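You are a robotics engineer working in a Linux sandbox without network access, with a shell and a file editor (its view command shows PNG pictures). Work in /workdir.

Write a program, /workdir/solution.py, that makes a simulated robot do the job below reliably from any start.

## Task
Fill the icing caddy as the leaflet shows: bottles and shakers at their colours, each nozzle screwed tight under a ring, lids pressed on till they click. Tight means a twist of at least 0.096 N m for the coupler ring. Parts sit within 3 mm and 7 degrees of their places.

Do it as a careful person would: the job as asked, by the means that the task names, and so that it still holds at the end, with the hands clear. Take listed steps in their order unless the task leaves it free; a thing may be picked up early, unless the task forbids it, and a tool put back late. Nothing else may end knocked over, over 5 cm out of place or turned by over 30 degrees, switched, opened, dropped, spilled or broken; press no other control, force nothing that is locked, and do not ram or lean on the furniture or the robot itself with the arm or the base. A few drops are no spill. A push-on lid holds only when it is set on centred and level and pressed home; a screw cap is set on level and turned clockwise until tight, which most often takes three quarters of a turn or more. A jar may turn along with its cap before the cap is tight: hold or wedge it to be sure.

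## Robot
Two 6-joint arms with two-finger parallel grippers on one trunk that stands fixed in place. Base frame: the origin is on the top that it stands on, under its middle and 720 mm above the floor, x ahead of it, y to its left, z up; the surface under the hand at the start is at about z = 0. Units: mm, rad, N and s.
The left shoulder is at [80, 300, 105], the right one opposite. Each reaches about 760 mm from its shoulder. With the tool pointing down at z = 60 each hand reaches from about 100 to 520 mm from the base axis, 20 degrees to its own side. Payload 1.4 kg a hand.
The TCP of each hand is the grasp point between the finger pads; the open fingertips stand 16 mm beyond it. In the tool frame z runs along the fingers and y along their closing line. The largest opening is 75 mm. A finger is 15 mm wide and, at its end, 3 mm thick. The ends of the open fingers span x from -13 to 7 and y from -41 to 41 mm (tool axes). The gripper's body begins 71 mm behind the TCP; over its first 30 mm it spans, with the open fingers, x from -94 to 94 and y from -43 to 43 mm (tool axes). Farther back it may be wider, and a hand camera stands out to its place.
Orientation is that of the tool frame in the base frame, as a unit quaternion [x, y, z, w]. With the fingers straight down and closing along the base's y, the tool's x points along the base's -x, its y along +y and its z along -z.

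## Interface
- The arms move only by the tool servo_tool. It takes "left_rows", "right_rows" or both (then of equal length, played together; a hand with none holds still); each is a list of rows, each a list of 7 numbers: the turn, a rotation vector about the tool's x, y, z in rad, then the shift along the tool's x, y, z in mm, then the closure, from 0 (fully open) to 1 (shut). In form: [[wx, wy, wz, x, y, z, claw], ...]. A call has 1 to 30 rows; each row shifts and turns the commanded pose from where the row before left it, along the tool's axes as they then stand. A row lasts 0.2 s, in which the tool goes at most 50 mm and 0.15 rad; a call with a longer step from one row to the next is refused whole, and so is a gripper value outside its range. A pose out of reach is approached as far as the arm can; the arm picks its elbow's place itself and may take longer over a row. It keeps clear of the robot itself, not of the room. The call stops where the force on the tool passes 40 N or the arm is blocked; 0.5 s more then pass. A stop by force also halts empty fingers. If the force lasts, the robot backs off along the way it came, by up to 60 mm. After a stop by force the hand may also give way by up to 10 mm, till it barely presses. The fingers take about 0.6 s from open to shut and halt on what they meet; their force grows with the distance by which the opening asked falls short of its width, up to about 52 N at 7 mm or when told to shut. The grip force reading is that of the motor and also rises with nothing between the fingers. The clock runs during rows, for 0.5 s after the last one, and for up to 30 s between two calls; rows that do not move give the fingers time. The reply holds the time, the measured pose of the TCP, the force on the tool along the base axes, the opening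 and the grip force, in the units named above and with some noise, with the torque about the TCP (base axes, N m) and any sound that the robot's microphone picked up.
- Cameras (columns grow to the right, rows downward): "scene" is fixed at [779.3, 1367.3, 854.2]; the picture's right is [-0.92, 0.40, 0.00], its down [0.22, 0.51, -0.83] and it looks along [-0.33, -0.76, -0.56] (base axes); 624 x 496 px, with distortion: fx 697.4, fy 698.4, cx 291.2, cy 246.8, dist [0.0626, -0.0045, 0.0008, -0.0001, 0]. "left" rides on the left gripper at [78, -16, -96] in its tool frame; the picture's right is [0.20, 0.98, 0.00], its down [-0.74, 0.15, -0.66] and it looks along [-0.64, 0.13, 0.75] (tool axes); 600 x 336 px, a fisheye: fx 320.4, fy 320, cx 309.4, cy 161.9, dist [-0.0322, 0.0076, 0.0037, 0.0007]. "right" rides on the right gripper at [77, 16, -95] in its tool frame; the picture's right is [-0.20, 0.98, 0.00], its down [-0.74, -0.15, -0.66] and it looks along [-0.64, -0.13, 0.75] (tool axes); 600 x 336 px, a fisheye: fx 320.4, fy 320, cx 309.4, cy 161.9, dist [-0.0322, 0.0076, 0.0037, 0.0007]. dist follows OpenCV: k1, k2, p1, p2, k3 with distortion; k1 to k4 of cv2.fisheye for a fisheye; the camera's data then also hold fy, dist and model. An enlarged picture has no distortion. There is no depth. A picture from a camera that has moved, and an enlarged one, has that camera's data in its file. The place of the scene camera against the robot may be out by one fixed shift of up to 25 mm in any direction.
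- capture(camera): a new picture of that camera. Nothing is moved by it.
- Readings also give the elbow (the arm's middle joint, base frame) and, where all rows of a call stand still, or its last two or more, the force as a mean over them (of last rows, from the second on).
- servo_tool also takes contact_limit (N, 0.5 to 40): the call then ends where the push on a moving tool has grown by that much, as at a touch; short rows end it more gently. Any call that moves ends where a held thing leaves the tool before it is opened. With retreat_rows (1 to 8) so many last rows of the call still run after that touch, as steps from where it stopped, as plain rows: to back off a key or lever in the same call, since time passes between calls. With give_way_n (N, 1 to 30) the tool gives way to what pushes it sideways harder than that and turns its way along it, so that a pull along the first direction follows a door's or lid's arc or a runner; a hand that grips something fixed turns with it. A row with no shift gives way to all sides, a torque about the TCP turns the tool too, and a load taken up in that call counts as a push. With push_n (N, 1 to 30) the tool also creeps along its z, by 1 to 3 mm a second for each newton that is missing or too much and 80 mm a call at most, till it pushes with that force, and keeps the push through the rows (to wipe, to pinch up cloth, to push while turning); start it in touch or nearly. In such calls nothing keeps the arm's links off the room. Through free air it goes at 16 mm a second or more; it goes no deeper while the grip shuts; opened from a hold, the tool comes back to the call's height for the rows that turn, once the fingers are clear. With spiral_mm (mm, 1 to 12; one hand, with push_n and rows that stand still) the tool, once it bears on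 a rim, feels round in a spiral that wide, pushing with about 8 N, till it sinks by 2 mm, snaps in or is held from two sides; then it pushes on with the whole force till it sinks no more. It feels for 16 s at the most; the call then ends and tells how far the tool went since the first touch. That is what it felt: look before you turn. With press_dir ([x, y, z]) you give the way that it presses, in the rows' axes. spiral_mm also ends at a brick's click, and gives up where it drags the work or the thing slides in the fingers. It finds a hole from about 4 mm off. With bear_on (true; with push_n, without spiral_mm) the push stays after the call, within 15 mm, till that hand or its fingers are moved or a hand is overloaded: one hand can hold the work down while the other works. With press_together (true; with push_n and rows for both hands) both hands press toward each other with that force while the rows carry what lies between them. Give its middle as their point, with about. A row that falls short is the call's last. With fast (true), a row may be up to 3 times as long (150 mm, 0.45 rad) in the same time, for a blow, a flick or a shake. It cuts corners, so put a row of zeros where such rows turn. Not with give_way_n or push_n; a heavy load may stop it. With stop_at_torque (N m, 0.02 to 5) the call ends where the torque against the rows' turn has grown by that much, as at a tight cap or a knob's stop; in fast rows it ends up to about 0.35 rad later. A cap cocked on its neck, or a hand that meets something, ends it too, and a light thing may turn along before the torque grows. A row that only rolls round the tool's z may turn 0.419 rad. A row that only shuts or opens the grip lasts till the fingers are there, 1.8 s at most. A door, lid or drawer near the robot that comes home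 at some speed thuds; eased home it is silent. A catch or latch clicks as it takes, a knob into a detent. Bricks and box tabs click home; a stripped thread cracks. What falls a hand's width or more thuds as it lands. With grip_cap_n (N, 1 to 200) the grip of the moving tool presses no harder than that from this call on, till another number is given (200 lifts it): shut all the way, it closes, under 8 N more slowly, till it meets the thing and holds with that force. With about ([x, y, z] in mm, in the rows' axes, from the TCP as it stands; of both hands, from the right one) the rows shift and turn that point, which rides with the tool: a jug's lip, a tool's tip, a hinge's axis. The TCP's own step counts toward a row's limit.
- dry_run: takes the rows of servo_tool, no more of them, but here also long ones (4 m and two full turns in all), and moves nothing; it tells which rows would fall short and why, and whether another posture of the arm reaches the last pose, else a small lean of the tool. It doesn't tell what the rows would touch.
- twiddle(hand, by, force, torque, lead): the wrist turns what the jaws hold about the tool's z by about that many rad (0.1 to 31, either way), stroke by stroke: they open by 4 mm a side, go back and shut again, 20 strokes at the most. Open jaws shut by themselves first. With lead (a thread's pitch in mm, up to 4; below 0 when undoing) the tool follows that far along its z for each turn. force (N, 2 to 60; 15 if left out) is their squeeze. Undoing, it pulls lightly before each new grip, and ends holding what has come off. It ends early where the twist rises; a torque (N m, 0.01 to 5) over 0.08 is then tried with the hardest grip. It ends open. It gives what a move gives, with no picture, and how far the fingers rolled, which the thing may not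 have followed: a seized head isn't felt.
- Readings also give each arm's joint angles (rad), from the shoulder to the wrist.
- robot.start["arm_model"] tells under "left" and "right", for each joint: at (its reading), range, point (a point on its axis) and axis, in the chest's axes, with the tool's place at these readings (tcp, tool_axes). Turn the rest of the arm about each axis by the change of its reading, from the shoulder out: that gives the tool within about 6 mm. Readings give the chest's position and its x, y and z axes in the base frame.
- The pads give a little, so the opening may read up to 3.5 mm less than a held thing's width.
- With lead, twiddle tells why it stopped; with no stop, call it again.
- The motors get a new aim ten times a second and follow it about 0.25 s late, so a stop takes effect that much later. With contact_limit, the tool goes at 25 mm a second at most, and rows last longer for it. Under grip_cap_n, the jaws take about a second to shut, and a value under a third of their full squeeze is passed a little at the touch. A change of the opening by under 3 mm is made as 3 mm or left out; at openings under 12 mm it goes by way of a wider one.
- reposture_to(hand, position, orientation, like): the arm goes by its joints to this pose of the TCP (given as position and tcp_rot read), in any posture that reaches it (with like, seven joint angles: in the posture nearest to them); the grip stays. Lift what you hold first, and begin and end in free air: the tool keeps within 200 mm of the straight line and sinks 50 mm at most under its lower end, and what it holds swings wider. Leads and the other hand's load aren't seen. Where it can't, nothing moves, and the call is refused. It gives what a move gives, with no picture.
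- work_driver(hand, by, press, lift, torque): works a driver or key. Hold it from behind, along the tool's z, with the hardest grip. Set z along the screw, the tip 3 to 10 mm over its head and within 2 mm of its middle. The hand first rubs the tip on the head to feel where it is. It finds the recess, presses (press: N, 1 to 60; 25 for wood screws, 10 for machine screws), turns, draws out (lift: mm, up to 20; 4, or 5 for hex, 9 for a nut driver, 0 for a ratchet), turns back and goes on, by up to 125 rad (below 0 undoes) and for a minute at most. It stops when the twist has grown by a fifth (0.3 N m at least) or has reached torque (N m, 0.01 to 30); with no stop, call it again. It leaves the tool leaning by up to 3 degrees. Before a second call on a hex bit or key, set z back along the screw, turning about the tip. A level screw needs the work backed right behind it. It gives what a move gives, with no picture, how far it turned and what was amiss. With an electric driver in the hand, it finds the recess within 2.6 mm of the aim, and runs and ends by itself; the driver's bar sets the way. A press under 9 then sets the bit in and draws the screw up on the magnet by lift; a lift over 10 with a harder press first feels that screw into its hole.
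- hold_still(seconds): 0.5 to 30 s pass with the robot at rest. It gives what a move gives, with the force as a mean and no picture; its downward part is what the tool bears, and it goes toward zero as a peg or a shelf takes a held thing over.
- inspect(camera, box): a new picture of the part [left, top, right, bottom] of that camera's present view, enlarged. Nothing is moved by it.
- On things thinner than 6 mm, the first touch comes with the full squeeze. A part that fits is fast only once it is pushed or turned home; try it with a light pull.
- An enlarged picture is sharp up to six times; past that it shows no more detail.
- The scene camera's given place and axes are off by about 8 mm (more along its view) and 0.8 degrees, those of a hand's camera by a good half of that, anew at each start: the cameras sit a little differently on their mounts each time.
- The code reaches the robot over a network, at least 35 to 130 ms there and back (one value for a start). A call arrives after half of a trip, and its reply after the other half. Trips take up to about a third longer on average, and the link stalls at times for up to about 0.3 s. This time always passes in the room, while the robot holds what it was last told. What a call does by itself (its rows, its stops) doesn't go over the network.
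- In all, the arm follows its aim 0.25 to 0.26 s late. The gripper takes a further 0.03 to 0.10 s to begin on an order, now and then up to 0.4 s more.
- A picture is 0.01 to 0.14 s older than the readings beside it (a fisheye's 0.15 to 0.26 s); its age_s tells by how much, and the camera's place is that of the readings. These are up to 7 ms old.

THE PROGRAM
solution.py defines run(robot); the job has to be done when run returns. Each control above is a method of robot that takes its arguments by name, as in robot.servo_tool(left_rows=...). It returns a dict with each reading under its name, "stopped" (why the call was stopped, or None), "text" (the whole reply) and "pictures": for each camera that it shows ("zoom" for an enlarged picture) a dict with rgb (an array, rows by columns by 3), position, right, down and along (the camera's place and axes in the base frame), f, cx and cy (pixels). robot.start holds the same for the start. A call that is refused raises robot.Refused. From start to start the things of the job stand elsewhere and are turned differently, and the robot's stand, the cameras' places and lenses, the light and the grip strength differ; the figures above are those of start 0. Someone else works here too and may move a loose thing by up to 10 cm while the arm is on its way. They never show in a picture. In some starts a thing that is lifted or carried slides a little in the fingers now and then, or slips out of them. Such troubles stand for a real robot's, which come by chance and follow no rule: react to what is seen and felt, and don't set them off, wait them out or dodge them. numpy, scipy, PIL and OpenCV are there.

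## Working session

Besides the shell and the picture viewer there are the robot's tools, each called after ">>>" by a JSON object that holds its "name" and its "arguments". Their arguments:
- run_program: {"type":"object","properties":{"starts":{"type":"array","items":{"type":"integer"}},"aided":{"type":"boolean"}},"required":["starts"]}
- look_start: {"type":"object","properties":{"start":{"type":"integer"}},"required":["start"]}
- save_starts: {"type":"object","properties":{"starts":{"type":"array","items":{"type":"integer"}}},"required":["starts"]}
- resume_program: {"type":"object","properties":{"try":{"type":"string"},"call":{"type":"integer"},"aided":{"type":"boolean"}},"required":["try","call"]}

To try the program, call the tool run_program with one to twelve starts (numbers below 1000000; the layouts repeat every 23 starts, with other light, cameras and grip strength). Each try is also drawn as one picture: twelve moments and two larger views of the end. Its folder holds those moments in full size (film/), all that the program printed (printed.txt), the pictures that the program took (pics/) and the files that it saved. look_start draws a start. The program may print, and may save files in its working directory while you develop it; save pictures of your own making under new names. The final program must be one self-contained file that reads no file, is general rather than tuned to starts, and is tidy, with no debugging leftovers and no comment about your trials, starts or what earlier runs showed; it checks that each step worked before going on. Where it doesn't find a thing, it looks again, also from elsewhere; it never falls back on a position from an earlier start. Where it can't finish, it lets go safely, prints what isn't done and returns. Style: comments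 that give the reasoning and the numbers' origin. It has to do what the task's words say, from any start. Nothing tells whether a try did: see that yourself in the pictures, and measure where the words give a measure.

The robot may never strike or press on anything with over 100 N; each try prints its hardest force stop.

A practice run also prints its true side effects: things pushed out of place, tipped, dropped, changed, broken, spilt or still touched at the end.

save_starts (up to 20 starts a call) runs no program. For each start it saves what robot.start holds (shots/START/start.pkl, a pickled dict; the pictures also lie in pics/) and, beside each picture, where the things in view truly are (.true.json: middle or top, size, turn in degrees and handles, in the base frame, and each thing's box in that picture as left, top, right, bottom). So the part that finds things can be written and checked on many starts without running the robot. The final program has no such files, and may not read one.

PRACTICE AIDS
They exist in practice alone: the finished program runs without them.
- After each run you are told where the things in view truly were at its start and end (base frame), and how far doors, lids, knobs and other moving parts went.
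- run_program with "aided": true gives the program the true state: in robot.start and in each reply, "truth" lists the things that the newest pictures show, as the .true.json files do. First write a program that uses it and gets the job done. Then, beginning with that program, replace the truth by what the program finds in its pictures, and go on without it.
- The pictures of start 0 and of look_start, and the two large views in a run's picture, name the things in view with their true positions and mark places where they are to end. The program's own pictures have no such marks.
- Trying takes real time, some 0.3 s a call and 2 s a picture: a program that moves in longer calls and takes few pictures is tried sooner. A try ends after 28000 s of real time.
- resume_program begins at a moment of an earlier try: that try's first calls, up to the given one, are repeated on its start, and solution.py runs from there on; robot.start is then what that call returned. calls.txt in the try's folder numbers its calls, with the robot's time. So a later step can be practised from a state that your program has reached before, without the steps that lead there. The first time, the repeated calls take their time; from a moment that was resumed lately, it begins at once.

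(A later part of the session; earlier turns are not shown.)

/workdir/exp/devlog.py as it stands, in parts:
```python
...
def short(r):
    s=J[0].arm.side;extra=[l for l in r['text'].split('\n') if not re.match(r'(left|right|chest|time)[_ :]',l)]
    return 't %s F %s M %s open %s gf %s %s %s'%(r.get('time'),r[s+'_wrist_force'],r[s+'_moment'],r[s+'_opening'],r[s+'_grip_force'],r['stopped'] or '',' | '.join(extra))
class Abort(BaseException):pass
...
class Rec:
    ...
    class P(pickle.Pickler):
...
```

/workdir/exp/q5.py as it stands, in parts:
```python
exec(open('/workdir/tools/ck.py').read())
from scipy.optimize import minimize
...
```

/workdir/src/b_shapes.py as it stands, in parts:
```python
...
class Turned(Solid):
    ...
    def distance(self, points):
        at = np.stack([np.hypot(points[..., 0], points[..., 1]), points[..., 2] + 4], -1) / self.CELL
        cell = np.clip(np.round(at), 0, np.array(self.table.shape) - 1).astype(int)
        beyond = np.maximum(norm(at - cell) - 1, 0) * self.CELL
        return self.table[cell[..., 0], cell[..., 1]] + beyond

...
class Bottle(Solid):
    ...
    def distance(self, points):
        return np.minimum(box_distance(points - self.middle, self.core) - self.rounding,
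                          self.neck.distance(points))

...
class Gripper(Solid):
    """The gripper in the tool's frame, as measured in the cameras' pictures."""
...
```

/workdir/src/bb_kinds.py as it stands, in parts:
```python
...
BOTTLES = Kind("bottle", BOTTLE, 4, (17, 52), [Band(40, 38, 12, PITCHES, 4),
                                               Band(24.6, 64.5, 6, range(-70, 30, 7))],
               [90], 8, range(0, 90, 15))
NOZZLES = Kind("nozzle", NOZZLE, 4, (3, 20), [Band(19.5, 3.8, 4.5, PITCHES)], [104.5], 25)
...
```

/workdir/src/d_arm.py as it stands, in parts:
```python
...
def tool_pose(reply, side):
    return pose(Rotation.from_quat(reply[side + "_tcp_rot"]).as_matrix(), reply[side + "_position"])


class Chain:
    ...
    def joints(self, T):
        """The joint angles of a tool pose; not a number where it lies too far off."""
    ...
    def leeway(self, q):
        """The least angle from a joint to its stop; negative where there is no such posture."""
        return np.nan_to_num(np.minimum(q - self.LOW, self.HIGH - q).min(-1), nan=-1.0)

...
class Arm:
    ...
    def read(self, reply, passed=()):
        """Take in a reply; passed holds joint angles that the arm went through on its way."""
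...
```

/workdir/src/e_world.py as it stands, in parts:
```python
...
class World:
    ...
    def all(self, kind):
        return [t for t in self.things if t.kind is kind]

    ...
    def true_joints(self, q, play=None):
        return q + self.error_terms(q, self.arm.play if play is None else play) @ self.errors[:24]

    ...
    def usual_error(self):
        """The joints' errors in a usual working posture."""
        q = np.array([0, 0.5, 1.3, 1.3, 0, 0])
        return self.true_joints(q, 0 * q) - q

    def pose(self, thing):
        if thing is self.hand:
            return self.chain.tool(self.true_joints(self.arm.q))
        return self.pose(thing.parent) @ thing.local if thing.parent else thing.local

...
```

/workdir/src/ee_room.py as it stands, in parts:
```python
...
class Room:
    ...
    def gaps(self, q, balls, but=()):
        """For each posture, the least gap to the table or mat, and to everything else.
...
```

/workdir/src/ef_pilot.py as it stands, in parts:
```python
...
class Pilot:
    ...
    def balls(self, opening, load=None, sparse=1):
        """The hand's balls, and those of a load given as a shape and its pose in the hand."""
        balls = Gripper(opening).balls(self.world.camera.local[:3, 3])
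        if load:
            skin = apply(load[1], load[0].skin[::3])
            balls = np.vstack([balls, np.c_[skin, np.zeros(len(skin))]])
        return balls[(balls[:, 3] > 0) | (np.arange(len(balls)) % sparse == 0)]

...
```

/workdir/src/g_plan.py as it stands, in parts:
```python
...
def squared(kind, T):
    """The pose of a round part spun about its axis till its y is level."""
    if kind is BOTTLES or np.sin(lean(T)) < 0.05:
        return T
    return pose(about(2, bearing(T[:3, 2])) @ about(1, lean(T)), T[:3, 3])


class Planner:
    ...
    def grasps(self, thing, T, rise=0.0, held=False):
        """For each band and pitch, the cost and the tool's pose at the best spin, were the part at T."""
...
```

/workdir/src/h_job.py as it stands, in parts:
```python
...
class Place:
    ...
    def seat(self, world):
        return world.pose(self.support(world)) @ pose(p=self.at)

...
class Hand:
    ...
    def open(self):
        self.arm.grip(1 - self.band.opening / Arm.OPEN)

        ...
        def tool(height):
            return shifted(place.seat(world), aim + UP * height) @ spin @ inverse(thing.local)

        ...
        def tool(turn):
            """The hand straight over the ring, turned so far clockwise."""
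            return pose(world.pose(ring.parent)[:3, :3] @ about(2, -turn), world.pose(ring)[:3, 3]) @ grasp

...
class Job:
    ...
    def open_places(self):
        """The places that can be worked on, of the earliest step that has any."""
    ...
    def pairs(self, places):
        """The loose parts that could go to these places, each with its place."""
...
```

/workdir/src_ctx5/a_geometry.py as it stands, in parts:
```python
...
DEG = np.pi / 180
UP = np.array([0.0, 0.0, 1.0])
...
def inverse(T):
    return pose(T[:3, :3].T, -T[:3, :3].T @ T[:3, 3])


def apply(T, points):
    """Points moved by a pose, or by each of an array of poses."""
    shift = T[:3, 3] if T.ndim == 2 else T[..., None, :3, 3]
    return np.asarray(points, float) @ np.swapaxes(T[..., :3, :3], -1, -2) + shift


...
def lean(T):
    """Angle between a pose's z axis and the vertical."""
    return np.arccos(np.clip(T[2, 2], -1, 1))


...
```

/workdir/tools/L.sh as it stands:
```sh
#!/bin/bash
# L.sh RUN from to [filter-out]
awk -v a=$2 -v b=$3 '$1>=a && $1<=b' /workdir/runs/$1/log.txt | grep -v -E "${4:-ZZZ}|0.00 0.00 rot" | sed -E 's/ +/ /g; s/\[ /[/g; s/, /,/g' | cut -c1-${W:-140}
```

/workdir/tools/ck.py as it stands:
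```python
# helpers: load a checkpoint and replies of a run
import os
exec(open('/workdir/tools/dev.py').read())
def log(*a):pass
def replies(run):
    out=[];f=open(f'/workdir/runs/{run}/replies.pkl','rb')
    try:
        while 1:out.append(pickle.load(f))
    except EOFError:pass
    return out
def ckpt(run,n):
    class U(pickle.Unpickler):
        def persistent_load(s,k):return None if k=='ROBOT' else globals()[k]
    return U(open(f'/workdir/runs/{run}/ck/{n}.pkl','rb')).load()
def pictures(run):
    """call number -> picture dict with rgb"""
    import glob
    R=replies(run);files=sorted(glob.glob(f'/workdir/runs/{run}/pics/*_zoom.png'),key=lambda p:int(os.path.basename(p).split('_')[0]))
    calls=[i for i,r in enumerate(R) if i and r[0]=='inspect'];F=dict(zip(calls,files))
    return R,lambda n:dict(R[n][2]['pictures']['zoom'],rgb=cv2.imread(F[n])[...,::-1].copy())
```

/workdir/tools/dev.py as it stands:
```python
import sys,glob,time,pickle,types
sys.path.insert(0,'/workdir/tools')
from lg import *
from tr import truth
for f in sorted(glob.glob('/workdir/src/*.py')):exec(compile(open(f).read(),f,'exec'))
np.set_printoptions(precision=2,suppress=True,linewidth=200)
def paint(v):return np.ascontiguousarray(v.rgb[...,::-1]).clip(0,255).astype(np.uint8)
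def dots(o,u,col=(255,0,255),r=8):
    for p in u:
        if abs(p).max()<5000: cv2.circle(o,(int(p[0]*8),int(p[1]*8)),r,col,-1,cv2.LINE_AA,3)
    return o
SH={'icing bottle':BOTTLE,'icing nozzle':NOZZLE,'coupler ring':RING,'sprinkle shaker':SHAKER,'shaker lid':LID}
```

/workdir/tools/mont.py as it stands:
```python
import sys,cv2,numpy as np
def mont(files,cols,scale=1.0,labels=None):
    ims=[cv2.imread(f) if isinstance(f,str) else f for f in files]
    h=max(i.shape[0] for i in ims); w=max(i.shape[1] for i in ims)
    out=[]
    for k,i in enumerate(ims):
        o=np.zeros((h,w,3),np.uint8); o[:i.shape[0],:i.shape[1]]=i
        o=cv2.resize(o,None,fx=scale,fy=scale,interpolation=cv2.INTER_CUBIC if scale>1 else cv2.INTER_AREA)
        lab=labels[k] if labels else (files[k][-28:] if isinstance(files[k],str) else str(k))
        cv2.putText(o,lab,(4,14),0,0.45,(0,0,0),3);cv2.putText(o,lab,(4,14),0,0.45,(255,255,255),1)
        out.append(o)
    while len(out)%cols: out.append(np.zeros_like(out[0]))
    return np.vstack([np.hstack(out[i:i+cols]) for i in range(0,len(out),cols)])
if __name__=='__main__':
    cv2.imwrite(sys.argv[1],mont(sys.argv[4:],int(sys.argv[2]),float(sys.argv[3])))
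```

```bash
cd /workdir; W=170 tools/L.sh 025_start2 700 800 'fit Caddy' | head -120
```

```text
700 route 13 19.91
701 move [-9. -10. 4. 5. 3. -5.] t 1075.4 F [0.8,0.0,0.2] M [-0.03,0.02,-0.01] open 43.7 gf 0.0 
702 fit shaker 0.60 1.00 rot [0.2 0.3 -0.1] xyz [1.9 1.4 0.6]
703 move [1. 4. 0. 3. 2. -0.] t 1077.0 F [0.5,-1.1,1.6] M [-0.05,0.03,0.02] open 43.7 gf 0.0 
704 move [2. 7. -2. -1. 0. 3.] t 1078.8 F [0.8,0.2,0.8] M [-0.05,0.02,0.03] open 43.7 gf 0.2 
705 fit shaker 0.64 1.00 rot [0.2 0.1 0.2] xyz [-0.3 0.1 -0.5]
705 pickmiss rot [-0. 0.2 -0.1] xyz [1.4 0.2 -0.4]
706 grip t 1080.6 F [0.6,-0.4,3.2] M [0.0,0.0,0.02] open 30.4 gf 26.1 
707 move [-1. -3. -5. -4. 0. -3.] t 1082.1 F [-0.8,-0.5,-2.1] M [0.0,-0.05,0.03] open 30.4 gf 25.2 
708 fit shaker 0.76 0.84 rot [0.1 -0.1 -0.1] xyz [-0.3 -0.5 -0.5]
708 route 17 15.84
709 move [2. -10. -5. 8. 2. -2.] t 1086.4 F [-0.6,-0.1,0.1] M [0.01,-0.03,-0.04] open 30.4 gf 25.5 
710 fit shaker 0.72 0.84 rot [0. -0.1 -0.1] xyz [-0.2 -0.1 0.1]
711 move [1. -6. 7. -8. -5. -5.] t 1088.7 F [0.3,0.4,1.2] M [0.03,0.02,0.01] open 30.4 gf 25.6 
712 fit shaker 0.74 0.84 rot [0.1 0. 0. ] xyz [-0. -0.1 -0.1]
712 hover rot [-0.3 -0.4 -0. ] xyz [1.2 -1.3 26.9]
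713 move [6. -6. 5. -3. -3. 5.] t 1091.0 F [0.1,-0.6,0.7] M [0.05,0.02,0.03] open 30.4 gf 25.8 
714 fit shaker 0.72 0.84 rot [0. 0. 0.] xyz [0. 0. -0.1]
714 hover rot [-0.1 -0.1 -0. ] xyz [1.6 1.3 27.6]
715 move [2. 1. 0. -1. 1. 2.] t 1093.2 F [0.4,-1.2,0.4] M [0.03,0.02,-0.04] open 30.4 gf 25.6 
716 fit shaker 0.74 0.84 rot [0. 0. 0.] xyz [0. -0. -0.1]
716 hover rot [-0. 0. -0.] xyz [0.7 -0.2 26.2]
717 move [-3. -12. -18. 26. -5. -4.] t 1096.3 F [-0.8,0.4,7.4] M [-0.22,-0.51,-0.01] open 30.4 gf 26.0 
718 fit shaker 0.77 0.67 rot [0.1 -0.1 -0.1] xyz [-0.1 -0. -0.2]
718 pushed rot [-0. -0.3 0.1] xyz [0.9 -0.7 3.7]
719 move [4. 13. -2. 2. 1. 3.] t 1098.3 F [-0.2,-0.6,-1.3] M [0.04,-0.03,-0.01] open 30.4 gf 25.8 
720 fit shaker 0.69 0.84 rot [-0.1 0. 0. ] xyz [0. 0.1 0.1]
720 route 2 15.84
721 move [-2. 5. 8. -7. -4. -4.] t 1099.8 F [1.4,-2.7,0.6] M [0.04,-0.02,0.05] open 30.4 gf 25.5 
722 fit shaker 0.68 0.84 rot [-0. 0. 0.] xyz [-0. -0. 0.1]
723 move [-3. 3. 0. 0. -2. -2.] t 1102.1 F [-0.3,-0.7,0.8] M [0.06,0.03,0.02] open 30.4 gf 25.2 
724 fit shaker 0.69 0.84 rot [0. 0. 0.] xyz [0. -0. -0.]
724 hover rot [0. 0. -0.1] xyz [-0.5 -1. 26.9]
725 move [-1. -7. -28. 32. -1. -1.] t 1105.2 F [-1.9,-0.7,8.9] M [-0.23,-0.58,-0.02] open 30.4 gf 26.2 
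726 fit shaker 0.74 0.69 rot [0.1 -0.1 -0.1] xyz [-0.1 -0. -0.2]
726 pushed rot [-0. -0.2 0. ] xyz [1.2 -1.7 4.6]
727 move [1. 11. -9. 7. -1. 2.] t 1107.3 F [-0.5,0.2,-1.1] M [-0.01,-0.02,0.03] open 30.4 gf 25.7 
728 fit shaker 0.68 0.84 rot [-0.1 0. 0. ] xyz [0. 0.1 0.1]
728 route 2 15.84
729 move [-0. -2. -0. -5. -0. 1.] t 1108.7 F [1.5,-1.6,0.3] M [0.05,-0.01,0.03] open 30.4 gf 25.9 
730 fit shaker 0.66 0.84 rot [-0.1 -0. -0. ] xyz [-0. -0. 0.3]
731 move [0. -5. 5. -5. -1. -2.] t 1111.0 F [-0.4,0.6,0.6] M [0.05,0.01,0.01] open 30.4 gf 25.8 
732 fit shaker 0.72 0.84 rot [0.1 0. 0. ] xyz [0. -0.1 0. ]
732 hover rot [-0.2 -0.2 0.1] xyz [0.5 -0.5 27.5]
733 move [-3. -14. -15. 23. -1. 1.] t 1114.3 F [0.3,0.5,5.8] M [-0.18,-0.37,0.08] open 30.4 gf 25.5 
734 fit shaker 0.76 0.66 rot [0.1 -0.1 -0.1] xyz [-0.1 -0. -0.2]
734 pushed rot [-0.2 -0.4 0.1] xyz [0.6 -0.6 3.3]
735 move [5. 2. 4. 2. 1. 6.] t 1116.3 F [-0.2,-0.6,-1.0] M [0.03,-0.02,0.03] open 30.4 gf 25.5 
736 fit shaker 0.67 0.84 rot [-0.1 0. 0. ] xyz [0. 0.1 0.1]
736 TROUBLE the brown shaker does not go in
737 move [-0. -3. -10. 6. -2. 1.] t 1118.3 F [-2.0,2.1,-1.4] M [-0.04,-0.03,0.04] open 30.4 gf 25.5 
737 route 23 21.84
738 move [-6. -1. -10. 7. -5. -6.] t 1124.1 F [-0.1,0.3,0.7] M [-0.03,-0.02,0.04] open 30.4 gf 26.0 
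739 fit shaker 0.70 0.84 rot [-0.1 0. 0. ] xyz [0.1 0. 0.1]
740 move [-2. 1. -3. 3. -3. -4.] t 1125.9 F [-0.1,-0.8,0.7] M [-0.04,-0.01,0.02] open 30.4 gf 25.5 
741 move [-0. -3. -4. 8. -1. -1.] t 1127.5 F [2.4,1.2,4.2] M [-0.02,0.0,0.01] open 30.4 gf 25.2 
741 down [370.4 -92.7 5.3] 0
744 move [-5. 9. -4. 1. 0. -6.] t 1131.6 F [0.1,0.5,-1.0] M [-0.02,-0.03,-0.02] open 43.7 gf 0.0 
745 fit shaker 0.63 1.00 rot [0.2 -2.1 2.3] xyz [-0.6 -0.2 -1.2]
745 route 20 37.8
747 move [20. -21. 5. -9. 20. 15.] t 1139.5 F [1.4,-1.1,0.6] M [-0.03,0.0,0.01] open 0.0 gf 40.8 
748 fit bottle 0.71 0.17 rot [-0.1 0.1 0.2] xyz [-0.4 -0.5 0.5]
748 fit bottle 0.72 0.82 rot [-0.2 -0.2 -0.1] xyz [0.2 -0.2 0.2]
748 fit nozzle 0.79 0.43 rot [-0.4 -0.3 -0.1] xyz [0.4 -0.4 -0.2]
748 fit nozzle 0.59 0.49 rot [-0.1 -0.5 -0.1] xyz [0.8 -0.7 0.3]
748 fit nozzle 0.51 0.57 rot [-0.5 -0.3 -0.3] xyz [1.2 -1.8 0.1]
748 fit ring 0.63 0.66 rot [0.1 -0.2 -0. ] xyz [-0.1 -0.2 0.2]
748 fit ring 0.69 0.67 rot [-0. -0. -0.] xyz [-0.1 -0.2 0.3]
748 fit ring 0.70 0.66 rot [-0.2 -0.2 -0.1] xyz [0.2 -0.2 0. ]
748 fit shaker 0.82 0.91 rot [0.2 0.5 0.1] xyz [-0.4 -0.1 0.4]
748 fit shaker 0.82 0.88 rot [0.1 0.1 0. ] xyz [0.1 -0.4 1.7]
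748 CHECKPOINT 748
748 colours [0.04]
748 colours [0.04]
748 PLAN brown shaker 3.6 at [370. -93.4 6. ] lean 0 w 32 q [0.58,0.61,1.36,1.19,-0.01,0.05] tilt 1 halt None
748 route 20 19.93
750 move [-7. -2. 5. -4. -4. 2.] t 1147.7 F [0.3,-1.3,0.4] M [0.01,0.05,-0.02] open 44.5 gf 0.1 
751 fit shaker 0.61 1.00 rot [0.1 0.3 -0.7] xyz [0.3 -1.1 0. ]
752 move [-3. -1. -1. 2. 1. -4.] t 1149.1 F [0.7,0.4,0.4] M [0.01,0.04,-0.04] open 44.5 gf 0.1 
753 move [1. -2. -2. 2. -4. -4.] t 1151.0 F [-0.2,0.8,1.1] M [0.0,0.0,0.03] open 44.5 gf 0.1 
754 fit shaker 0.68 1.00 rot [0. -0.5 0.5] xyz [0.6 0.1 0.5]
754 pickmiss rot [0.1 0. 0.2] xyz [-0.5 0.1 0.8]
755 grip t 1152.8 F [1.1,-1.0,4.0] M [-0.03,-0.03,0.0] open 30.4 gf 25.4 
756 move [-3. 9. 14. -10. 1. -4.] t 1154.2 F [-0.5,0.0,-1.8] M [-0.01,-0.03,0.0] open 30.4 gf 25.4 
757 fit shaker 0.70 0.82 rot [0. -0. -0.] xyz [-0.3 -0.1 -0.6]
757 route 25 15.85
758 move [-8. -3. 1. 4. 5. -4.] t 1160.8 F [0.7,0.0,0.6] M [0.01,0.0,-0.01] open 30.4 gf 25.5 
759 fit shaker 0.73 0.82 rot [0. 0.1 0.1] xyz [0. -0. -0.]
760 move [4. 4. -1. -8. -2. -5.] t 1163.0 F [-0.1,0.7,0.5] M [0.01,0.01,-0.01] open 30.4 gf 25.2 
761 fit shaker 0.71 0.83 rot [0.1 0. 0. ] xyz [0. -0. -0.2]
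761 hover rot [-0.1 -0.1 0.3] xyz [2.5 -1.3 25.4]
762 move [4. 6. -8. 6. -0. -1.] t 1165.4 F [0.1,-0.5,0.4] M [0.0,-0.01,0.02] open 30.4 gf 25.5 
763 fit shaker 0.71 0.83 rot [0.1 0. 0. ] xyz [0. -0. -0.1]
763 hover rot [0.2 0.1 0.2] xyz [1.2 0.2 26.5]
764 move [-0. -7. -35. 43. -3. 1.] t 1168.8 F [-0.4,1.0,10.6] M [-0.38,-0.6,0.08] open 30.4 gf 25.6 
765 fit shaker 0.76 0.66 rot [0. -0.1 -0.1] xyz [-0.1 0. -0.1]
765 pushed rot [0. -0.2 0.2] xyz [1.7 -0.6 6.3]
766 move [6. 9. -1. 6. 0. 7.] t 1170.8 F [-0.1,-1.0,-2.2] M [-0.03,0.01,0.0] open 30.4 gf 25.7 
767 fit shaker 0.70 0.83 rot [-0.1 0. 0. ] xyz [0. 0.1 0.1]
767 route 2 15.85
768 move [-3. -0. -8. 6. -0. -0.] t 1172.2 F [2.5,-0.7,0.1] M [0.0,-0.02,-0.04] open 30.4 gf 25.9 
769 fit shaker 0.67 0.83 rot [-0.1 -0. -0. ] xyz [-0. 0. 0.2]
770 move [0. 1. -3. 1. 0. -4.] t 1174.5 F [-0.2,0.2,-0.1] M [0.03,0.02,0.05] open 30.4 gf 25.3 
771 fit shaker 0.71 0.83 rot [0. 0. 0.] xyz [0. -0. -0.]
771 hover rot [-0.1 -0.1 0.3] xyz [0.2 -1.4 28. ]
772 move [-1. -1. 16. -10. 0. 4.] t 1176.8 F [0.6,-0.6,0.7] M [0.0,0.01,0.0] open 30.4 gf 25.5 
773 fit shaker 0.74 0.84 rot [0. 0. 0.] xyz [0. -0. -0.]
773 hover rot [0.2 0.1 -0.2] xyz [-1.3 0.8 23.4]
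774 move [-0. -1. -1. 2. -2. -3.] t 1179.1 F [0.0,-0.6,0.1] M [0.02,0.02,0.03] open 30.4 gf 25.0 
775 fit shaker 0.72 0.82 rot [0. 0. 0.] xyz [0. 0. -0.]
775 hover rot [0.1 -0.1 0.1] xyz [0.3 -0.3 27.9]
776 move [-3. -10. -30. 37. -2. 0.] t 1182.4 F [-1.2,2.0,7.6] M [-0.23,-0.46,0.04] open 30.4 gf 25.6 
777 fit shaker 0.74 0.66 rot [0.1 -0.1 -0. ] xyz [-0. -0. -0.2]
777 pushed rot [-0.1 -0.3 0.1] xyz [1.3 -1.3 6.1]
778 move [1. 10. -11. 11. -2. 1.] t 1184.5 F [-0.6,0.8,-1.3] M [-0.01,0.0,0.0] open 30.4 gf 25.0 
779 fit shaker 0.68 0.82 rot [-0.1 -0. -0. ] xyz [0. 0.1 0.1]
779 route 2 15.85
780 move [0. -3. 1. 1. 1. -2.] t 1186.0 F [1.7,-0.9,-0.2] M [0.04,-0.01,-0.03] open 30.4 gf 25.4 
781 fit shaker 0.70 0.81 rot [-0. 0. 0.] xyz [-0. -0. 0.1]
782 move [-1. -1. -6. 1. -1. -4.] t 1188.2 F [0.7,0.2,0.3] M [0.04,-0.01,0.03] open 30.4 gf 25.4 
```

```bash
cd /workdir; cat > exp/r1.py <<'E'
exec(open('/workdir/tools/ck.py').read())
import sys
def show(run,ck,calls):
    j=ckpt(run,ck);W=j.world;R=replies(run);s=j.arm.side
    for n in calls:
        r=R[n][2];T=tool_pose(r,s);q=j.arm.chain.joints(T);Tt=W.chain.tool(W.true_joints(q))
        F=np.array(r[s+'_wrist_force']);M=np.array(r[s+'_moment'])
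        lever=np.array([-M[1],M[0],0])/F[2]*1000
        print(n,'tcp',Tt[:3,3].round(1),'F',F,'lever tool',(Tt[:3,:3].T@lever).round(0))
        for t in W.all(NOZZLES):
            tip=apply(W.pose(t),UP*32);p=apply(inverse(Tt),tip)
            print('    nozzle tip in tool',p.round(1),'dist',Gripper(r[s+'_opening']).distance(p).round(1))
show('025_start2',748,[717,725,733,764,776])
E
export OPENBLAS_NUM_THREADS=1; timeout 100 python3 exp/r1.py; W=170 tools/L.sh 025_start2 783 830 'fit|move|route' | head -30;  W=170 tools/L.sh 025_start7 520 640 'fit|route' | grep -E 'pushed|TROUBLE|PLAN|placed|CHECK|F \[[^]]*,(([5-9])|(1[0-9]))\.[0-9]\]'
```

```text
717 tcp [ 283.7 -550.6   56.5] F [-0.8  0.4  7.4] lever tool [-72.  21.   1.]
    nozzle tip in tool [ 54.1 166.3 -64.3] dist 126.1
    nozzle tip in tool [ 12.4 115.8 -64.4] dist 72.0
    nozzle tip in tool [-27.8  66.7 -64.8] dist 23.1
725 tcp [ 285.5 -550.6   57.6] F [-1.9 -0.7  8.9] lever tool [-67.  21.   0.]
    nozzle tip in tool [ 55.  165.1 -63.6] dist 124.9
    nozzle tip in tool [ 13.5 114.4 -63.6] dist 70.8
    nozzle tip in tool [-26.5  65.2 -63.9] dist 21.8
733 tcp [ 283.4 -550.7   56.4] F [0.3 0.5 5.8] lever tool [-69.  17.   1.]
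    nozzle tip in tool [ 54.5 166.1 -65.1] dist 125.9
    nozzle tip in tool [ 12.6 115.7 -65. ] dist 71.9
    nozzle tip in tool [-27.7  66.8 -65.1] dist 23.1
764 tcp [ 283.1 -550.2   59.5] F [-0.4  1.  10.6] lever tool [-64.  20.   0.]
    nozzle tip in tool [ 81.4 154.4 -61.7] dist 114.2
    nozzle tip in tool [ 31.7 111.8 -61.9] dist 71.6
    nozzle tip in tool [-16.3  70.3 -62.3] dist 27.2
776 tcp [ 283.2 -550.1   59.2] F [-1.2  2.   7.6] lever tool [-62.  26.   0.]
    nozzle tip in tool [ 80.8 154.4 -62.4] dist 114.2
    nozzle tip in tool [ 31.2 111.7 -62.3] dist 71.5
    nozzle tip in tool [-16.6  70.1 -62.6] dist 26.9
783 hover rot [-0.3 -0.3 0.2] xyz [1. -2. 28.7]
785 hover rot [0.1 0.1 -0.2] xyz [-1.3 -0.1 25.7]
787 pushed rot [-0.2 -0.3 -0. ] xyz [0.6 -0.8 4.9]
789 TROUBLE the brown shaker does not go in
794 down [371.1 -92.5 5.5] 0
801 CHECKPOINT 801
801 colours [0.04]
801 colours [0.04]
801 PLAN brown shaker 3.5 at [371.7 -93.2 6. ] lean 0 w 32 q [0.58,0.62,1.35,1.19,-0.01,-0.01] tilt 1 halt None
807 pickmiss rot [0.2 -0.2 0.1] xyz [1.3 -0.2 1.2]
808 grip t 1232.1 F [0.5,-0.4,2.8] M [0.04,-0.01,-0.01] open 30.4 gf 20.7 
814 hover rot [-0.2 -0.3 0.3] xyz [2.5 -0.8 27.7]
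816 hover rot [0. -0. 0.2] xyz [0.8 -0.1 27. ]
818 pushed rot [-0.2 -0.3 0.2] xyz [0.5 -0.4 1.8]
822 placed [True,True] rot [-0.3 0.3 80. ] xyz [-0.5 0. -0.4]
822 CHECKPOINT 822
822 PLAN lid of the red shaker 2.3 at [330.2 -664.2 6.2] lean 0 w 34.5 q [-0.93,0.84,1.03,1.15,0.03,0.1] tilt 7 halt None
827 pickmiss rot [-0.1 -0.2 -0.1] xyz [1.2 -2. -0. ]
829 pickmiss rot [-0.6 -0.3 0.3] xyz [2.5 -2.7 2.7]
522 pushed rot [-0.1 0. -0.1] xyz [1.5 -1. -0.7]
526 placed [True,True] rot [-0.2 1. -60. ] xyz [-0.7 0.1 -0.6]
526 CHECKPOINT 526
526 PLAN brown shaker 3.6 at [207.8 -262. 6. ] lean 0 w 32 q [0.42,-0.27,2.39,1.05,-0.01,-0.66] tilt 1 halt None
543 move [-1. -15. -28. 32. -1. 2.] t 845.8 F [-2.8,-0.3,11.9] M [-0.27,-0.77,-0.08] open 30.5 gf 25.1 
544 pushed rot [-0.5 -0.4 0. ] xyz [2.6 -2. 6.7]
551 move [-4. -12. -28. 33. -8. -5.] t 854.1 F [-1.9,-0.5,10.9] M [-0.31,-0.71,-0.06] open 30.5 gf 24.7 
552 pushed rot [-0.2 -0.5 0.1] xyz [1.8 -1.1 6.1]
559 move [-5. -14. -25. 32. -6. 1.] t 862.5 F [-2.1,-0.6,8.7] M [-0.28,-0.66,0.03] open 30.5 gf 24.7 
560 pushed rot [-0.2 -0.4 -0.1] xyz [1. -1. 5.6]
562 TROUBLE the brown shaker does not go in
574 CHECKPOINT 574
574 PLAN brown shaker 3.6 at [381. -110.9 6. ] lean 0 w 32 q [0.52,0.61,1.36,1.19,-0.01,0.07] tilt 1 halt None
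592 move [-3. -8. -27. 33. -2. -1.] t 916.1 F [-1.1,0.3,9.9] M [-0.3,-0.65,0.01] open 30.5 gf 24.5 
593 pushed rot [-0.1 -0.1 0.2] xyz [1.2 -0.8 4.5]
600 move [-3. -12. -22. 29. -2. 1.] t 924.7 F [-0.3,1.0,8.4] M [-0.34,-0.54,0.09] open 30.5 gf 23.8 
601 pushed rot [-0.2 -0.3 0.1] xyz [1.5 -0.5 3.9]
608 move [-4. -10. -24. 31. -2. -1.] t 933.2 F [-0.5,0.1,9.8] M [-0.36,-0.65,0.04] open 30.5 gf 24.0 
609 pushed rot [-0.2 -0.2 0.1] xyz [1.1 -0.9 4. ]
611 TROUBLE the brown shaker does not go in
```

```bash
cd /workdir; cat > exp/r1.py <<'E'
exec(open('/workdir/tools/ck.py').read())
import sys
def show(run,ck,calls):
    j=ckpt(run,ck);W=j.world;R=replies(run);s=j.arm.side
    for n in calls:
        r=R[n][2];T=tool_pose(r,s);q=j.arm.chain.joints(T);Tt=W.chain.tool(W.true_joints(q))
        F=np.array(r[s+'_wrist_force']);M=np.array(r[s+'_moment'])
        lever=np.array([-M[1],M[0],0])/F[2]*1000
        ps=[apply(inverse(Tt),apply(W.pose(t),UP*86)) for t in W.all(BOTTLES)]
        p=min(ps,key=norm)
        print(n,'tcp',Tt[:3,3].round(1),'F',F,'lever tool',(Tt[:3,:3].T@lever).round(0),'top',p.round(1),Gripper(r[s+'_opening']).distance(p).round(1))
show('025_start2',748,[717,725,733,764,776,786,817])
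show('025_start7',574,[543,551,559,592,600,608])
E
export OPENBLAS_NUM_THREADS=1; timeout 100 python3 exp/r1.py; ls runs/025_start2/film | head -20; python3 - <<'E'
import json,glob
print(open('/workdir/runs/025_start2/calls.txt').read()[-300:])
E
```

```text
717 tcp [ 283.7 -550.6   56.5] F [-0.8  0.4  7.4] lever tool [-72.  21.   1.] top [-68.6  16.8 -39.7] 10.4
725 tcp [ 285.5 -550.6   57.6] F [-1.9 -0.7  8.9] lever tool [-67.  21.   0.] top [-67.3  15.3 -38.7] 10.1
733 tcp [ 283.4 -550.7   56.4] F [0.3 0.5 5.8] lever tool [-69.  17.   1.] top [-68.8  17.2 -39.8] 10.5
764 tcp [ 283.1 -550.2   59.5] F [-0.4  1.  10.6] lever tool [-64.  20.   0.] top [-65.2  28.3 -37.2] 9.5
776 tcp [ 283.2 -550.1   59.2] F [-1.2  2.   7.6] lever tool [-62.  26.   0.] top [-65.4  28.  -37.4] 9.5
786 tcp [ 283.7 -548.4   58.3] F [-2.  -1.5  9.6] lever tool [-68.  36.   0.] top [-66.5  26.2 -38.1] 9.9
817 tcp [ 283.2 -550.3   55.4] F [-0.8  0.6  6.3] lever tool [-79.   9.   1.] top [-69.3  16.6 -40.7] 10.3
543 tcp [ 294.6 -550.6   57.7] F [-2.8 -0.3 11.9] lever tool [-59.  34.   1.] top [-19.2  68.9 -39.2] 34.5
551 tcp [ 293.6 -550.7   57.2] F [-1.9 -0.5 10.9] lever tool [-64.  31.   1.] top [-19.7  70.  -39.2] 35.6
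559 tcp [ 293.1 -550.5   57.1] F [-2.1 -0.6  8.7] lever tool [-74.  37.   1.] top [-19.7  70.3 -39.4] 35.9
592 tcp [ 294.  -552.2   57.3] F [-1.1  0.3  9.9] lever tool [-68.  25.   0.] top [-23.7  68.6 -40. ] 33.9
600 tcp [ 294.1 -551.4   56.8] F [-0.3  1.   8.4] lever tool [-74.  17.   0.] top [-24.1  68.  -40.3] 33.1
608 tcp [ 293.8 -551.7   56.8] F [-0.5  0.1  9.8] lever tool [-73.  20.   0.] top [-24.2  68.4 -40.3] 33.5
00_0s.png
01_35s.png
02_99s.png
03_149s.png
04_234s.png
05_324s.png
06_495s.png
07_685s.png
08_850s.png
09_997s.png
10_1230s.png
11_1404s.png
 1387.7 s servo_tool
918 1389.7 s servo_tool
919 1389.8 s inspect
920 1391.1 s servo_tool
921 1392.3 s servo_tool
922 1393.6 s servo_tool
923 1394.8 s servo_tool
924 1395.8 s servo_tool
925 1397.5 s servo_tool
926 1397.6 s inspect
927 1402.4 s servo_tool
928 1402.5 s inspect
929 1404.2 s servo_tool
```

```bash
cd /workdir; W=170 tools/L.sh 025_start8 735 800 | head -90
```

```text
735 reply t 1115.1 F [-0.1,-0.5,14.6] M [0.02,0.04,-0.03] open 32.8 gf 48.4 
736 reply t 1116.3 F [0.4,-0.4,21.1] M [0.0,0.01,-0.03] open 32.8 gf 48.7 heard: snap
739 move [1. 0. 6. -11. 0. -1.] t 1120.0 F [0.2,-0.4,-1.3] M [0.0,-0.03,-0.01] open 46.8 gf 0.1 
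740 fit Caddy 0.66 0.24 rot [0.2 -0.1 0.2] xyz [0.3 -1.2 -1.7]
740 fit lid 0.75 1.00 rot [0.2 0.3 0. ] xyz [0.1 -0.8 -0.1]
740 placed [True,None,True] rot [0.3 0.3 135.1] xyz [-0.2 -0.4 0.5]
740 CHECKPOINT 740
740 PLAN lid of the purple shaker 2.3 at [307.6 9.6 6. ] lean 0 w 34.5 q [-0.98,0.52,1.58,1.05,0.0,1.27] tilt 1 halt None
740 route 15 19.82
741 move [-1. 3. -11. 11. 0. -4.] t 1125.0 F [0.8,-1.3,1.3] M [0.01,0.06,0.02] open 46.8 gf 0.1 
742 fit lid 0.84 1.00 rot [0.1 -0.2 0.4] xyz [0.1 0.3 0.8]
743 move [1. -1. -6. 4. 2. 3.] t 1126.5 F [-0.7,-0.6,1.2] M [-0.02,0.03,0.02] open 46.8 gf 0.1 
744 move [2. -1. 0. -1. -1. 2.] t 1128.1 F [0.1,-0.4,0.7] M [0.03,0.06,-0.01] open 46.8 gf 0.1 
745 fit lid 0.85 1.00 rot [0.1 0.2 -0.4] xyz [-1.6 -0.2 -0.8]
745 pickmiss rot [-0.2 -0.1 -0.1] xyz [1.3 -0.9 -0.1]
746 grip t 1129.8 F [0.5,-1.8,4.7] M [0.05,0.11,0.0] open 33.6 gf 23.2 
747 move [2. 6. -8. 5. 1. 2.] t 1131.2 F [-0.8,0.3,-1.3] M [-0.01,-0.02,-0.03] open 33.6 gf 23.5 
748 fit lid 0.85 0.90 rot [-0. 0.1 -0.1] xyz [-0. 0.6 -0.9]
748 route 12 18.65
749 move [-4. 4. 1. -0. 2. -1.] t 1137.8 F [-2.3,1.1,-0.9] M [-0.01,0.04,-0.03] open 33.2 gf 22.1 
750 fit lid 0.27 0.90 rot [-0. 0. -0.] xyz [-0. -0.2 -0.2]
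750 fit lid 0.27 0.90 rot [-0. 0. -0.] xyz [-0. -0.2 -0.2]
750 fit Caddy 0.64 0.25 rot [-0. 0.3 -0.2] xyz [0.6 0.2 0.4]
750 fit shaker 0.75 0.27 rot [0.1 0. 0. ] xyz [-0.2 0.3 -1.8]
751 fit lid 0.29 0.90 rot [0.1 0.1 0. ] xyz [-0. -0.2 -0.2]
751 fit lid 0.29 0.90 rot [0.1 0.1 0. ] xyz [-0. -0.2 -0.2]
751 fit Caddy 0.63 0.24 rot [-0. -0.2 0.3] xyz [-0.3 -0. 0.3]
751 fit shaker 0.77 0.28 rot [0.1 0.1 0.1] xyz [-0.3 0.2 -1.4]
751 TROUBLE the lid is not to be seen in the fingers
752 move [-0. -0. 5. -4. -0. 1.] t 1140.2 F [-1.5,0.9,-1.6] M [-0.01,0.0,0.0] open 33.2 gf 21.9 
752 route 12 22.0
753 move [2. -8. 4. -5. -3. -1.] t 1143.2 F [-2.0,-2.1,-1.0] M [-0.05,0.01,0.02] open 33.2 gf 21.5 
754 fit lid 0.37 0.90 rot [-0.5 0. 0. ] xyz [0. -0.1 -0.1]
754 fit lid 0.37 0.90 rot [-0.5 0. 0. ] xyz [0. -0.1 -0.1]
755 fit lid 0.37 0.90 rot [-0.8 -0. -0.1] xyz [0. -0.1 -0. ]
755 fit lid 0.37 0.90 rot [-0.8 -0. -0.1] xyz [0. -0.1 -0. ]
756 move [-2. -6. 8. -2. 4. -1.] t 1145.1 F [0.2,0.5,0.8] M [-0.01,0.05,0.04] open 33.2 gf 21.6 
757 move [2. -7. 0. 7. -0. 4.] t 1146.7 F [0.3,1.0,4.7] M [-0.04,0.09,0.04] open 33.2 gf 22.5 
757 down [430.3 450.9 5.2] 0
760 move [0. 10. -2. 5. -0. 0.] t 1150.4 F [-0.5,0.9,-0.8] M [0.01,0.0,-0.03] open 46.2 gf 0.0 
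761 fit lid 0.87 1.00 rot [0.1 7.7 -8.9] xyz [-0.1 0.9 -2.3]
761 route 15 45.1
762 move [-1. -18. -0. -2. -7. 5.] t 1154.8 F [0.5,0.5,1.2] M [0.03,-0.02,-0.03] open 0.0 gf 3.7 
763 fit Caddy 0.86 0.64 rot [0. 0.2 -0.3] xyz [1.2 -1.4 -0.2]
763 fit bottle 0.68 0.19 rot [-0.2 0. -0. ] xyz [-0.7 -0.7 1.7]
763 fit bottle 0.74 0.14 rot [-0.2 -0. -0.1] xyz [0.3 -1.9 1.4]
763 fit nozzle 0.67 0.53 rot [-0.2 0.2 0.1] xyz [0.5 -0.7 0.8]
763 fit nozzle 0.72 0.46 rot [-0.2 0.6 0.1] xyz [-0.5 -0.6 -0.6]
763 fit nozzle 0.49 0.46 rot [-0.4 0.1 -0. ] xyz [-0.3 -1.3 -0.7]
763 fit nozzle 0.56 0.54 rot [-0.6 0.1 -0. ] xyz [0.4 -0.7 -0.9]
763 fit ring 0.71 0.64 rot [-0.2 0.1 0. ] xyz [-0.6 -0.7 0.7]
763 fit ring 0.67 0.66 rot [-0.2 0.2 0. ] xyz [0.1 -0.1 0. ]
763 fit ring 0.72 0.67 rot [-0.3 0. 0. ] xyz [-0.3 0.5 0.4]
763 fit ring 0.75 0.69 rot [-0.2 -0.2 -0. ] xyz [-0.8 0.8 -0.6]
763 fit shaker 0.83 0.89 rot [0.2 0.3 0.1] xyz [-0.1 -0.4 1.5]
763 fit shaker 0.77 0.85 rot [0. -0.4 -0.1] xyz [0.2 -0.5 2.4]
763 fit lid 0.62 1.00 rot [0. 0.1 0. ] xyz [-0.1 -0.1 0.2]
763 CHECKPOINT 763
763 PLAN lid of the purple shaker 1.9 at [429.9 450.5 6.1] lean 0 w 34.5 q [0.38,0.73,1.24,1.18,-0.0,0.05] tilt 1 halt None
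763 route 15 19.79
764 move [3. 2. 2. 4. 7. -5.] t 1159.8 F [-0.2,-0.8,0.8] M [-0.02,-0.01,0.01] open 46.8 gf 0.1 
765 fit lid 0.87 1.00 rot [0.1 -0.2 0.6] xyz [2.5 0.8 1. ]
766 move [-1. 3. -5. 4. 1. 5.] t 1161.3 F [0.2,-0.4,0.4] M [-0.08,-0.01,0.01] open 46.8 gf 0.0 
767 move [1. 0. 4. 5. 3. -3.] t 1162.7 F [0.2,-0.1,6.7] M [-0.1,-0.05,-0.05] open 46.6 gf 0.1 
768 fit lid 0.85 1.00 rot [0.2 0.2 -0.4] xyz [-1.2 -0.8 -1. ]
768 pickmiss rot [-0.1 0.4 0.1] xyz [-1.9 0.8 -1. ]
769 grip t 1164.2 F [2.0,-0.4,5.6] M [-0.01,0.01,0.02] open 33.2 gf 24.0 
770 move [-1. 8. 6. -4. 1. 1.] t 1165.6 F [0.3,0.1,-1.2] M [0.01,-0.05,0.0] open 33.2 gf 23.0 
771 fit lid 0.85 0.90 rot [-0. 0.2 0.1] xyz [-0. -0.1 -0.3]
771 route 12 18.65
772 move [1. 6. -8. -6. 5. -6.] t 1169.0 F [-2.2,0.4,-1.0] M [0.04,0.06,-0.03] open 33.2 gf 23.3 
773 fit lid 0.77 0.90 rot [0.2 0.1 0.1] xyz [-0. -0. -0.3]
773 fit Caddy 0.65 0.27 rot [0.1 -0.1 0.4] xyz [1.1 -0.9 0.3]
773 fit shaker 0.79 0.49 rot [-0.1 -0. -0. ] xyz [0. -0.1 -0.3]
774 move [0. 2. -6. 2. -7. 1.] t 1171.2 F [-0.8,0.3,0.5] M [-0.02,0.06,0.0] open 33.2 gf 23.3 
775 fit lid 0.74 0.90 rot [0.1 0.1 0. ] xyz [0. -0. -0.1]
775 fit Caddy 0.64 0.23 rot [0.2 0.1 -0.1] xyz [0. -1.2 -1.2]
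775 fit shaker 0.78 0.29 rot [0. -0.1 -0.1] xyz [-0.1 0.1 -1.1]
775 hover rot [0.2 -0.3 -0.2] xyz [2.6 0.9 11.5]
776 move [1. -5. 7. -9. 5. 1.] t 1173.5 F [0.5,-0.5,2.2] M [0.07,0.03,0.03] open 33.2 gf 22.6 
777 fit lid 0.80 0.90 rot [0. 0. 0.] xyz [-0. 0. -0.]
777 fit Caddy 0.65 0.23 rot [0.1 0.1 0.1] xyz [0.8 -0.4 -0. ]
777 fit shaker 0.81 0.21 rot [0. 0. 0.] xyz [0. 0.2 -1. ]
777 hover rot [-0.4 -0. -0. ] xyz [0.1 -1. 10.5]
779 move [-4. -7. -7. 13. 0. -3.] t 1176.2 F [0.1,-0.3,6.1] M [0.01,0.0,-0.06] open 33.0 gf 48.8 
780 fit lid 0.83 0.90 rot [-0.2 -0.1 -0. ] xyz [-0. 0. -0.]
780 pushed rot [-0.1 -0.3 0.1] xyz [0.1 0. -1.3]
781 reply t 1177.6 F [0.2,0.6,9.9] M [-0.02,-0.01,-0.03] open 33.0 gf 48.6 
782 reply t 1178.7 F [0.0,0.5,16.0] M [0.02,-0.01,0.04] open 33.0 gf 48.9 
783 reply t 1179.9 F [0.6,0.1,19.0] M [0.0,0.03,0.0] open 33.0 gf 48.7 heard: snap
```

```bash
cd /workdir; W=170 tools/L.sh 025_start8 783 800 | head -60; ls runs/025_start8/fits | grep -E '^(75[0-5]|78[4-9]|79)'; python3 tools/mont.py v/a.png 3 0.6 $(ls runs/025_start8/fits/{748,750,754}_lid*.jpg | sed -n '1p;2p;4p') $(ls runs/025_start8/fits/78[5-9]*lid*.jpg | head -3)
```

```text
783 reply t 1179.9 F [0.6,0.1,19.0] M [0.0,0.03,0.0] open 33.0 gf 48.7 heard: snap
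786 move [-1. -2. 0. 2. 0. -1.] t 1183.6 F [-0.4,-0.4,-0.6] M [-0.02,-0.03,-0.04] open 47.0 gf 0.1 
787 fit Caddy 0.66 0.29 rot [0.2 0.1 0. ] xyz [0.9 -0.9 -1.6]
787 fit shaker 0.74 0.07 rot [-0.1 -0.1 -0.1] xyz [0. 0.1 -1. ]
787 fit lid 0.80 1.00 rot [0.2 0.2 0.1] xyz [0.1 -1.1 0.6]
787 placed [True,None,True] rot [0.3 -0.2 120. ] xyz [-0.4 0.2 -0.1]
787 CHECKPOINT 787
787 TROUBLE no lid is to be found within reach
788 move [2. 1. 1. -1. 0. -0.] t 1186.0 F [-1.7,0.8,-1.2] M [0.0,0.0,-0.01] open 47.0 gf 0.1 
788 route 10 105.39
789 move [0. -19. 2. 3. -6. 9.] t 1191.0 F [0.7,0.2,1.9] M [0.0,0.02,-0.02] open 0.0 gf 37.7 
790 fit Caddy 0.87 0.67 rot [0. 0.1 -0.1] xyz [-0.7 1.1 -0. ]
790 fit bottle 0.69 0.18 rot [-0.2 0.1 -0.1] xyz [-1. -0.3 1.6]
790 fit bottle 0.75 0.13 rot [-0.1 0.1 0. ] xyz [0.3 -1. 1.6]
790 fit nozzle 0.68 0.57 rot [-0.2 0.1 0.1] xyz [0.2 -0.3 0.3]
790 fit nozzle 0.72 0.48 rot [-0. 0.4 0.1] xyz [-0.1 0. -0.4]
790 fit nozzle 0.50 0.47 rot [-0.1 -0.1 -0. ] xyz [-0. -0. -0.5]
790 fit nozzle 0.55 0.48 rot [-0.3 0.2 0.1] xyz [-0. 0.5 -0.8]
790 fit ring 0.68 0.65 rot [-0.1 -0. 0. ] xyz [-0.4 -0.4 0.8]
790 fit ring 0.69 0.66 rot [-0.2 0.1 0. ] xyz [-0. -0.1 0.3]
790 fit ring 0.73 0.67 rot [-0.3 0. 0. ] xyz [-0.1 0.1 -0.1]
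790 fit ring 0.75 0.69 rot [-0.2 -0.2 -0. ] xyz [-0.4 0.4 -0.7]
790 fit shaker 0.77 0.84 rot [-0.1 -0.4 -0.1] xyz [0.2 -0.5 2.4]
790 fit lid 0.65 1.00 rot [0. 0.1 0. ] xyz [-0.1 -0.1 0.3]
790 fit lid 0.73 1.00 rot [0.1 0.1 0. ] xyz [-0.5 -0.7 1.7]
790 CHECKPOINT 790
790 route 11 103.36
791 move [-10. -14. -2. -14. -12. -21.] t 1194.0 F [0.4,-0.1,0.3] M [0.02,0.04,0.04] open 0.0 gf 37.5 
792 fit Caddy 0.82 0.17 rot [0.1 -0. 0.6] xyz [0.4 -2.6 -0.1]
792 fit Board 0.90 0.24 rot [0.1 -0.2 0.2] xyz [0.3 -1.8 -0.3]
793 guess lid 179 0.77 1.00 [45. 74. 50.]
793 guess lid 0 0.82 0.84 [45. 74. 50.]
793 guess lid 0 0.84 0.82 [45. 74. 50.]
793 guess ring 0 0.41 0.80 [45. 74. 50.]
793 guess bottle 4 0.14 0.96 [70. 65. 30.]
793 guess bottle 0 0.13 1.00 [73. 62. 30.]
793 guess shaker 0 0.28 1.00 [45. 74. 51.]
793 found lid [184.1 12.5 9.7] 0 0.84 [45. 74. 50.]
796 guess bottle 4 0.13 0.93 [72. 63. 29.]
796 guess bottle 3 0.14 0.86 [70. 65. 30.]
796 guess shaker 0 0.26 1.00 [45. 74. 50.]
796 guess lid 95 0.22 0.82 [61. 70. 37.]
796 guess lid 100 0.23 0.83 [54. 71. 46.]
796 guess shaker 96 0.21 1.00 [45. 74. 51.]
797 guess nozzle 102 0.23 1.00 [77. 59. 25.]
797 guess shaker 82 0.22 1.00 [77. 58. 25.]
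797 guess nozzle 99 0.15 1.00 [77. 59. 25.]
797 guess lid 102 0.32 0.95 [78. 56. 29.]
797 guess lid 89 0.16 1.00 [77. 58. 25.]
797 guess shaker 83 0.27 1.00 [77. 59. 25.]
797 guess bottle 23 0.03 0.72 [78. 58. 24.]
797 TROUBLE no lid is to be found within reach
798 move [-11. -11. -2. -5. -8. -6.] t 1198.7 F [-1.0,-0.6,-2.1] M [0.03,-0.04,0.02] open 0.0 gf 37.1 
798 route 11 126.53
799 move [4. 23. 4. 6. 10. -1.] t 1201.1 F [-1.2,-0.7,-2.6] M [-0.02,-0.01,-0.06] open 0.0 gf 38.3 
800 fit Caddy 0.89 0.64 rot [0. -0.1 -0.2] xyz [-2.8 1.3 -0.1]
800 fit bottle 0.68 0.19 rot [-0.3 0.1 0.1] xyz [-0.9 -0.3 1.4]
800 fit bottle 0.77 0.14 rot [0. 0.1 -0.1] xyz [-0.2 0.3 -0.9]
800 fit nozzle 0.68 0.55 rot [-0.5 -0.3 0. ] xyz [0.4 -0.5 0.3]
800 fit nozzle 0.76 0.45 rot [-0.2 -0.1 -0. ] xyz [0.1 0. -0.1]
750_Caddy_156.jpg
750_lid_154.jpg
750_lid_155.jpg
750_shaker_157.jpg
751_Caddy_160.jpg
751_lid_158.jpg
751_lid_159.jpg
751_shaker_161.jpg
754_lid_162.jpg
754_lid_163.jpg
755_lid_164.jpg
755_lid_165.jpg
793_found_177.jpgls: cannot access 'runs/025_start8/fits/78[5-9]*lid*.jpg': No such file or directory
```

View /workdir/v/a.png

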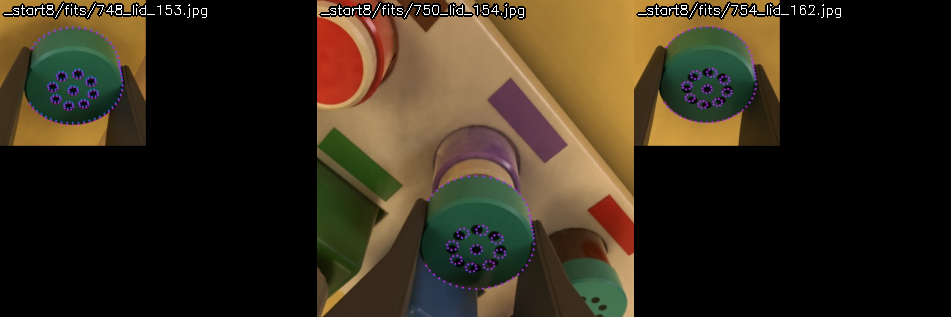

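```bash
cd /workdir; cat > exp/r2.py <<'E'
exec(open('/workdir/tools/ck.py').read())
j=ckpt('025_start8',787);W=j.world;P=j.planner
pl=j.open_places();print([p.name for p in pl],[p.attempts for p in pl])
for part,place in j.pairs(pl):
    print(part.local[:3,3],lean(part.local)/DEG)
    print('now',P.grasps(part,W.pose(part))[0][:7].round(1))
    print('last',P.grasps(part,place.seat(W),place.entry+3)[0][:7].round(1))
    print(place.seat(W).round(2))
    band=part.kind.bands[0]
    for k in range(3):
        tools=squared(part.kind,place.seat(W))@band.tools[k]
        q=W.chain.joints(tools);e=W.usual_error()
        print('lee',W.chain.leeway(q-e).round(2));ok=np.isfinite(q).all(1)
        if ok.any():print('gaps',np.array(j.room.gaps(q[ok],j.pilot.balls(band.opening),[part])).round(1))
E
export OPENBLAS_NUM_THREADS=1; timeout 100 python3 exp/r2.py
```

```text
['lid of the brown shaker'] [0]
[183.5   11.16   2.74] 3.044368277516953
now [inf inf inf inf inf inf inf]
last [0.9 0.9 1.2 1.  1.3 1.2 1.5]
[[ -0.58  -0.81  -0.01 302.2 ]
 [  0.81  -0.58   0.   190.75]
 [ -0.01  -0.     1.    56.86]
 [  0.     0.     0.     1.  ]]
lee [-0.46 -0.77 -1.09 -0.77 -0.46 -0.16  0.13  0.4   0.45  0.45  0.45  0.45  0.44  0.44  0.44  0.44  0.44  0.45  0.45  0.45  0.45  0.39  0.12 -0.17]
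gaps [[52.8 52.8 52.8 52.7 52.7 52.7 52.7 52.7 52.7 52.7 52.7 52.7 52.8 52.8 52.8 52.7 52.7 52.7 52.7 52.7 52.7 52.7 52.7 52.7]
 [ 9.9  9.9  9.9  9.9  9.9  9.9  9.9  9.9  0.9  4.4  7.5  6.  -3.2  1.3  3.5  9.9  6.1 -3.4  7.5  9.9  9.9  9.9  9.9  9.9]]
lee [-0.52 -0.8  -1.09 -0.8  -0.51 -0.23  0.04  0.31  0.44  0.47  0.5   0.53  0.54  0.55  0.56  0.55  0.54  0.53  0.5   0.48  0.44  0.31  0.03 -0.24]
gaps [[52.8 52.9 52.8 52.8 52.7 52.7 52.7 52.7 52.7 52.7 52.7 52.7 52.8 52.8 52.8 52.7 52.7 52.7 52.7 52.7 52.7 52.7 52.8 52.8]
 [ 9.7  9.7  9.7  9.7  9.7  9.7  9.7  9.7  3.9  9.7  9.7  9.2  5.1  9.1  5.4  9.7  9.7  3.9  9.7  9.7  9.7  9.7  9.7  9.7]]
lee [-0.41 -0.74 -1.09 -0.74 -0.4  -0.09  0.21  0.48  0.45  0.42  0.38  0.36  0.33  0.32  0.32  0.32  0.33  0.36  0.38  0.41  0.45  0.47  0.2  -0.09]
gaps [[52.8 52.8 52.8 52.7 52.7 52.7 52.7 52.7 52.7 52.7 52.8 52.8 52.9 52.9 52.9 52.8 52.8 52.7 52.7 52.7 52.7 52.7 52.7 52.7]
 [ 9.7  9.7  9.7  9.7  9.7  9.7  9.7  8.2 -1.9 -0.8  2.9  3.2 -6.4 -4.3  1.   7.2 -0.3 -4.3  5.2  9.7  9.7  9.7  9.7  9.7]]
```

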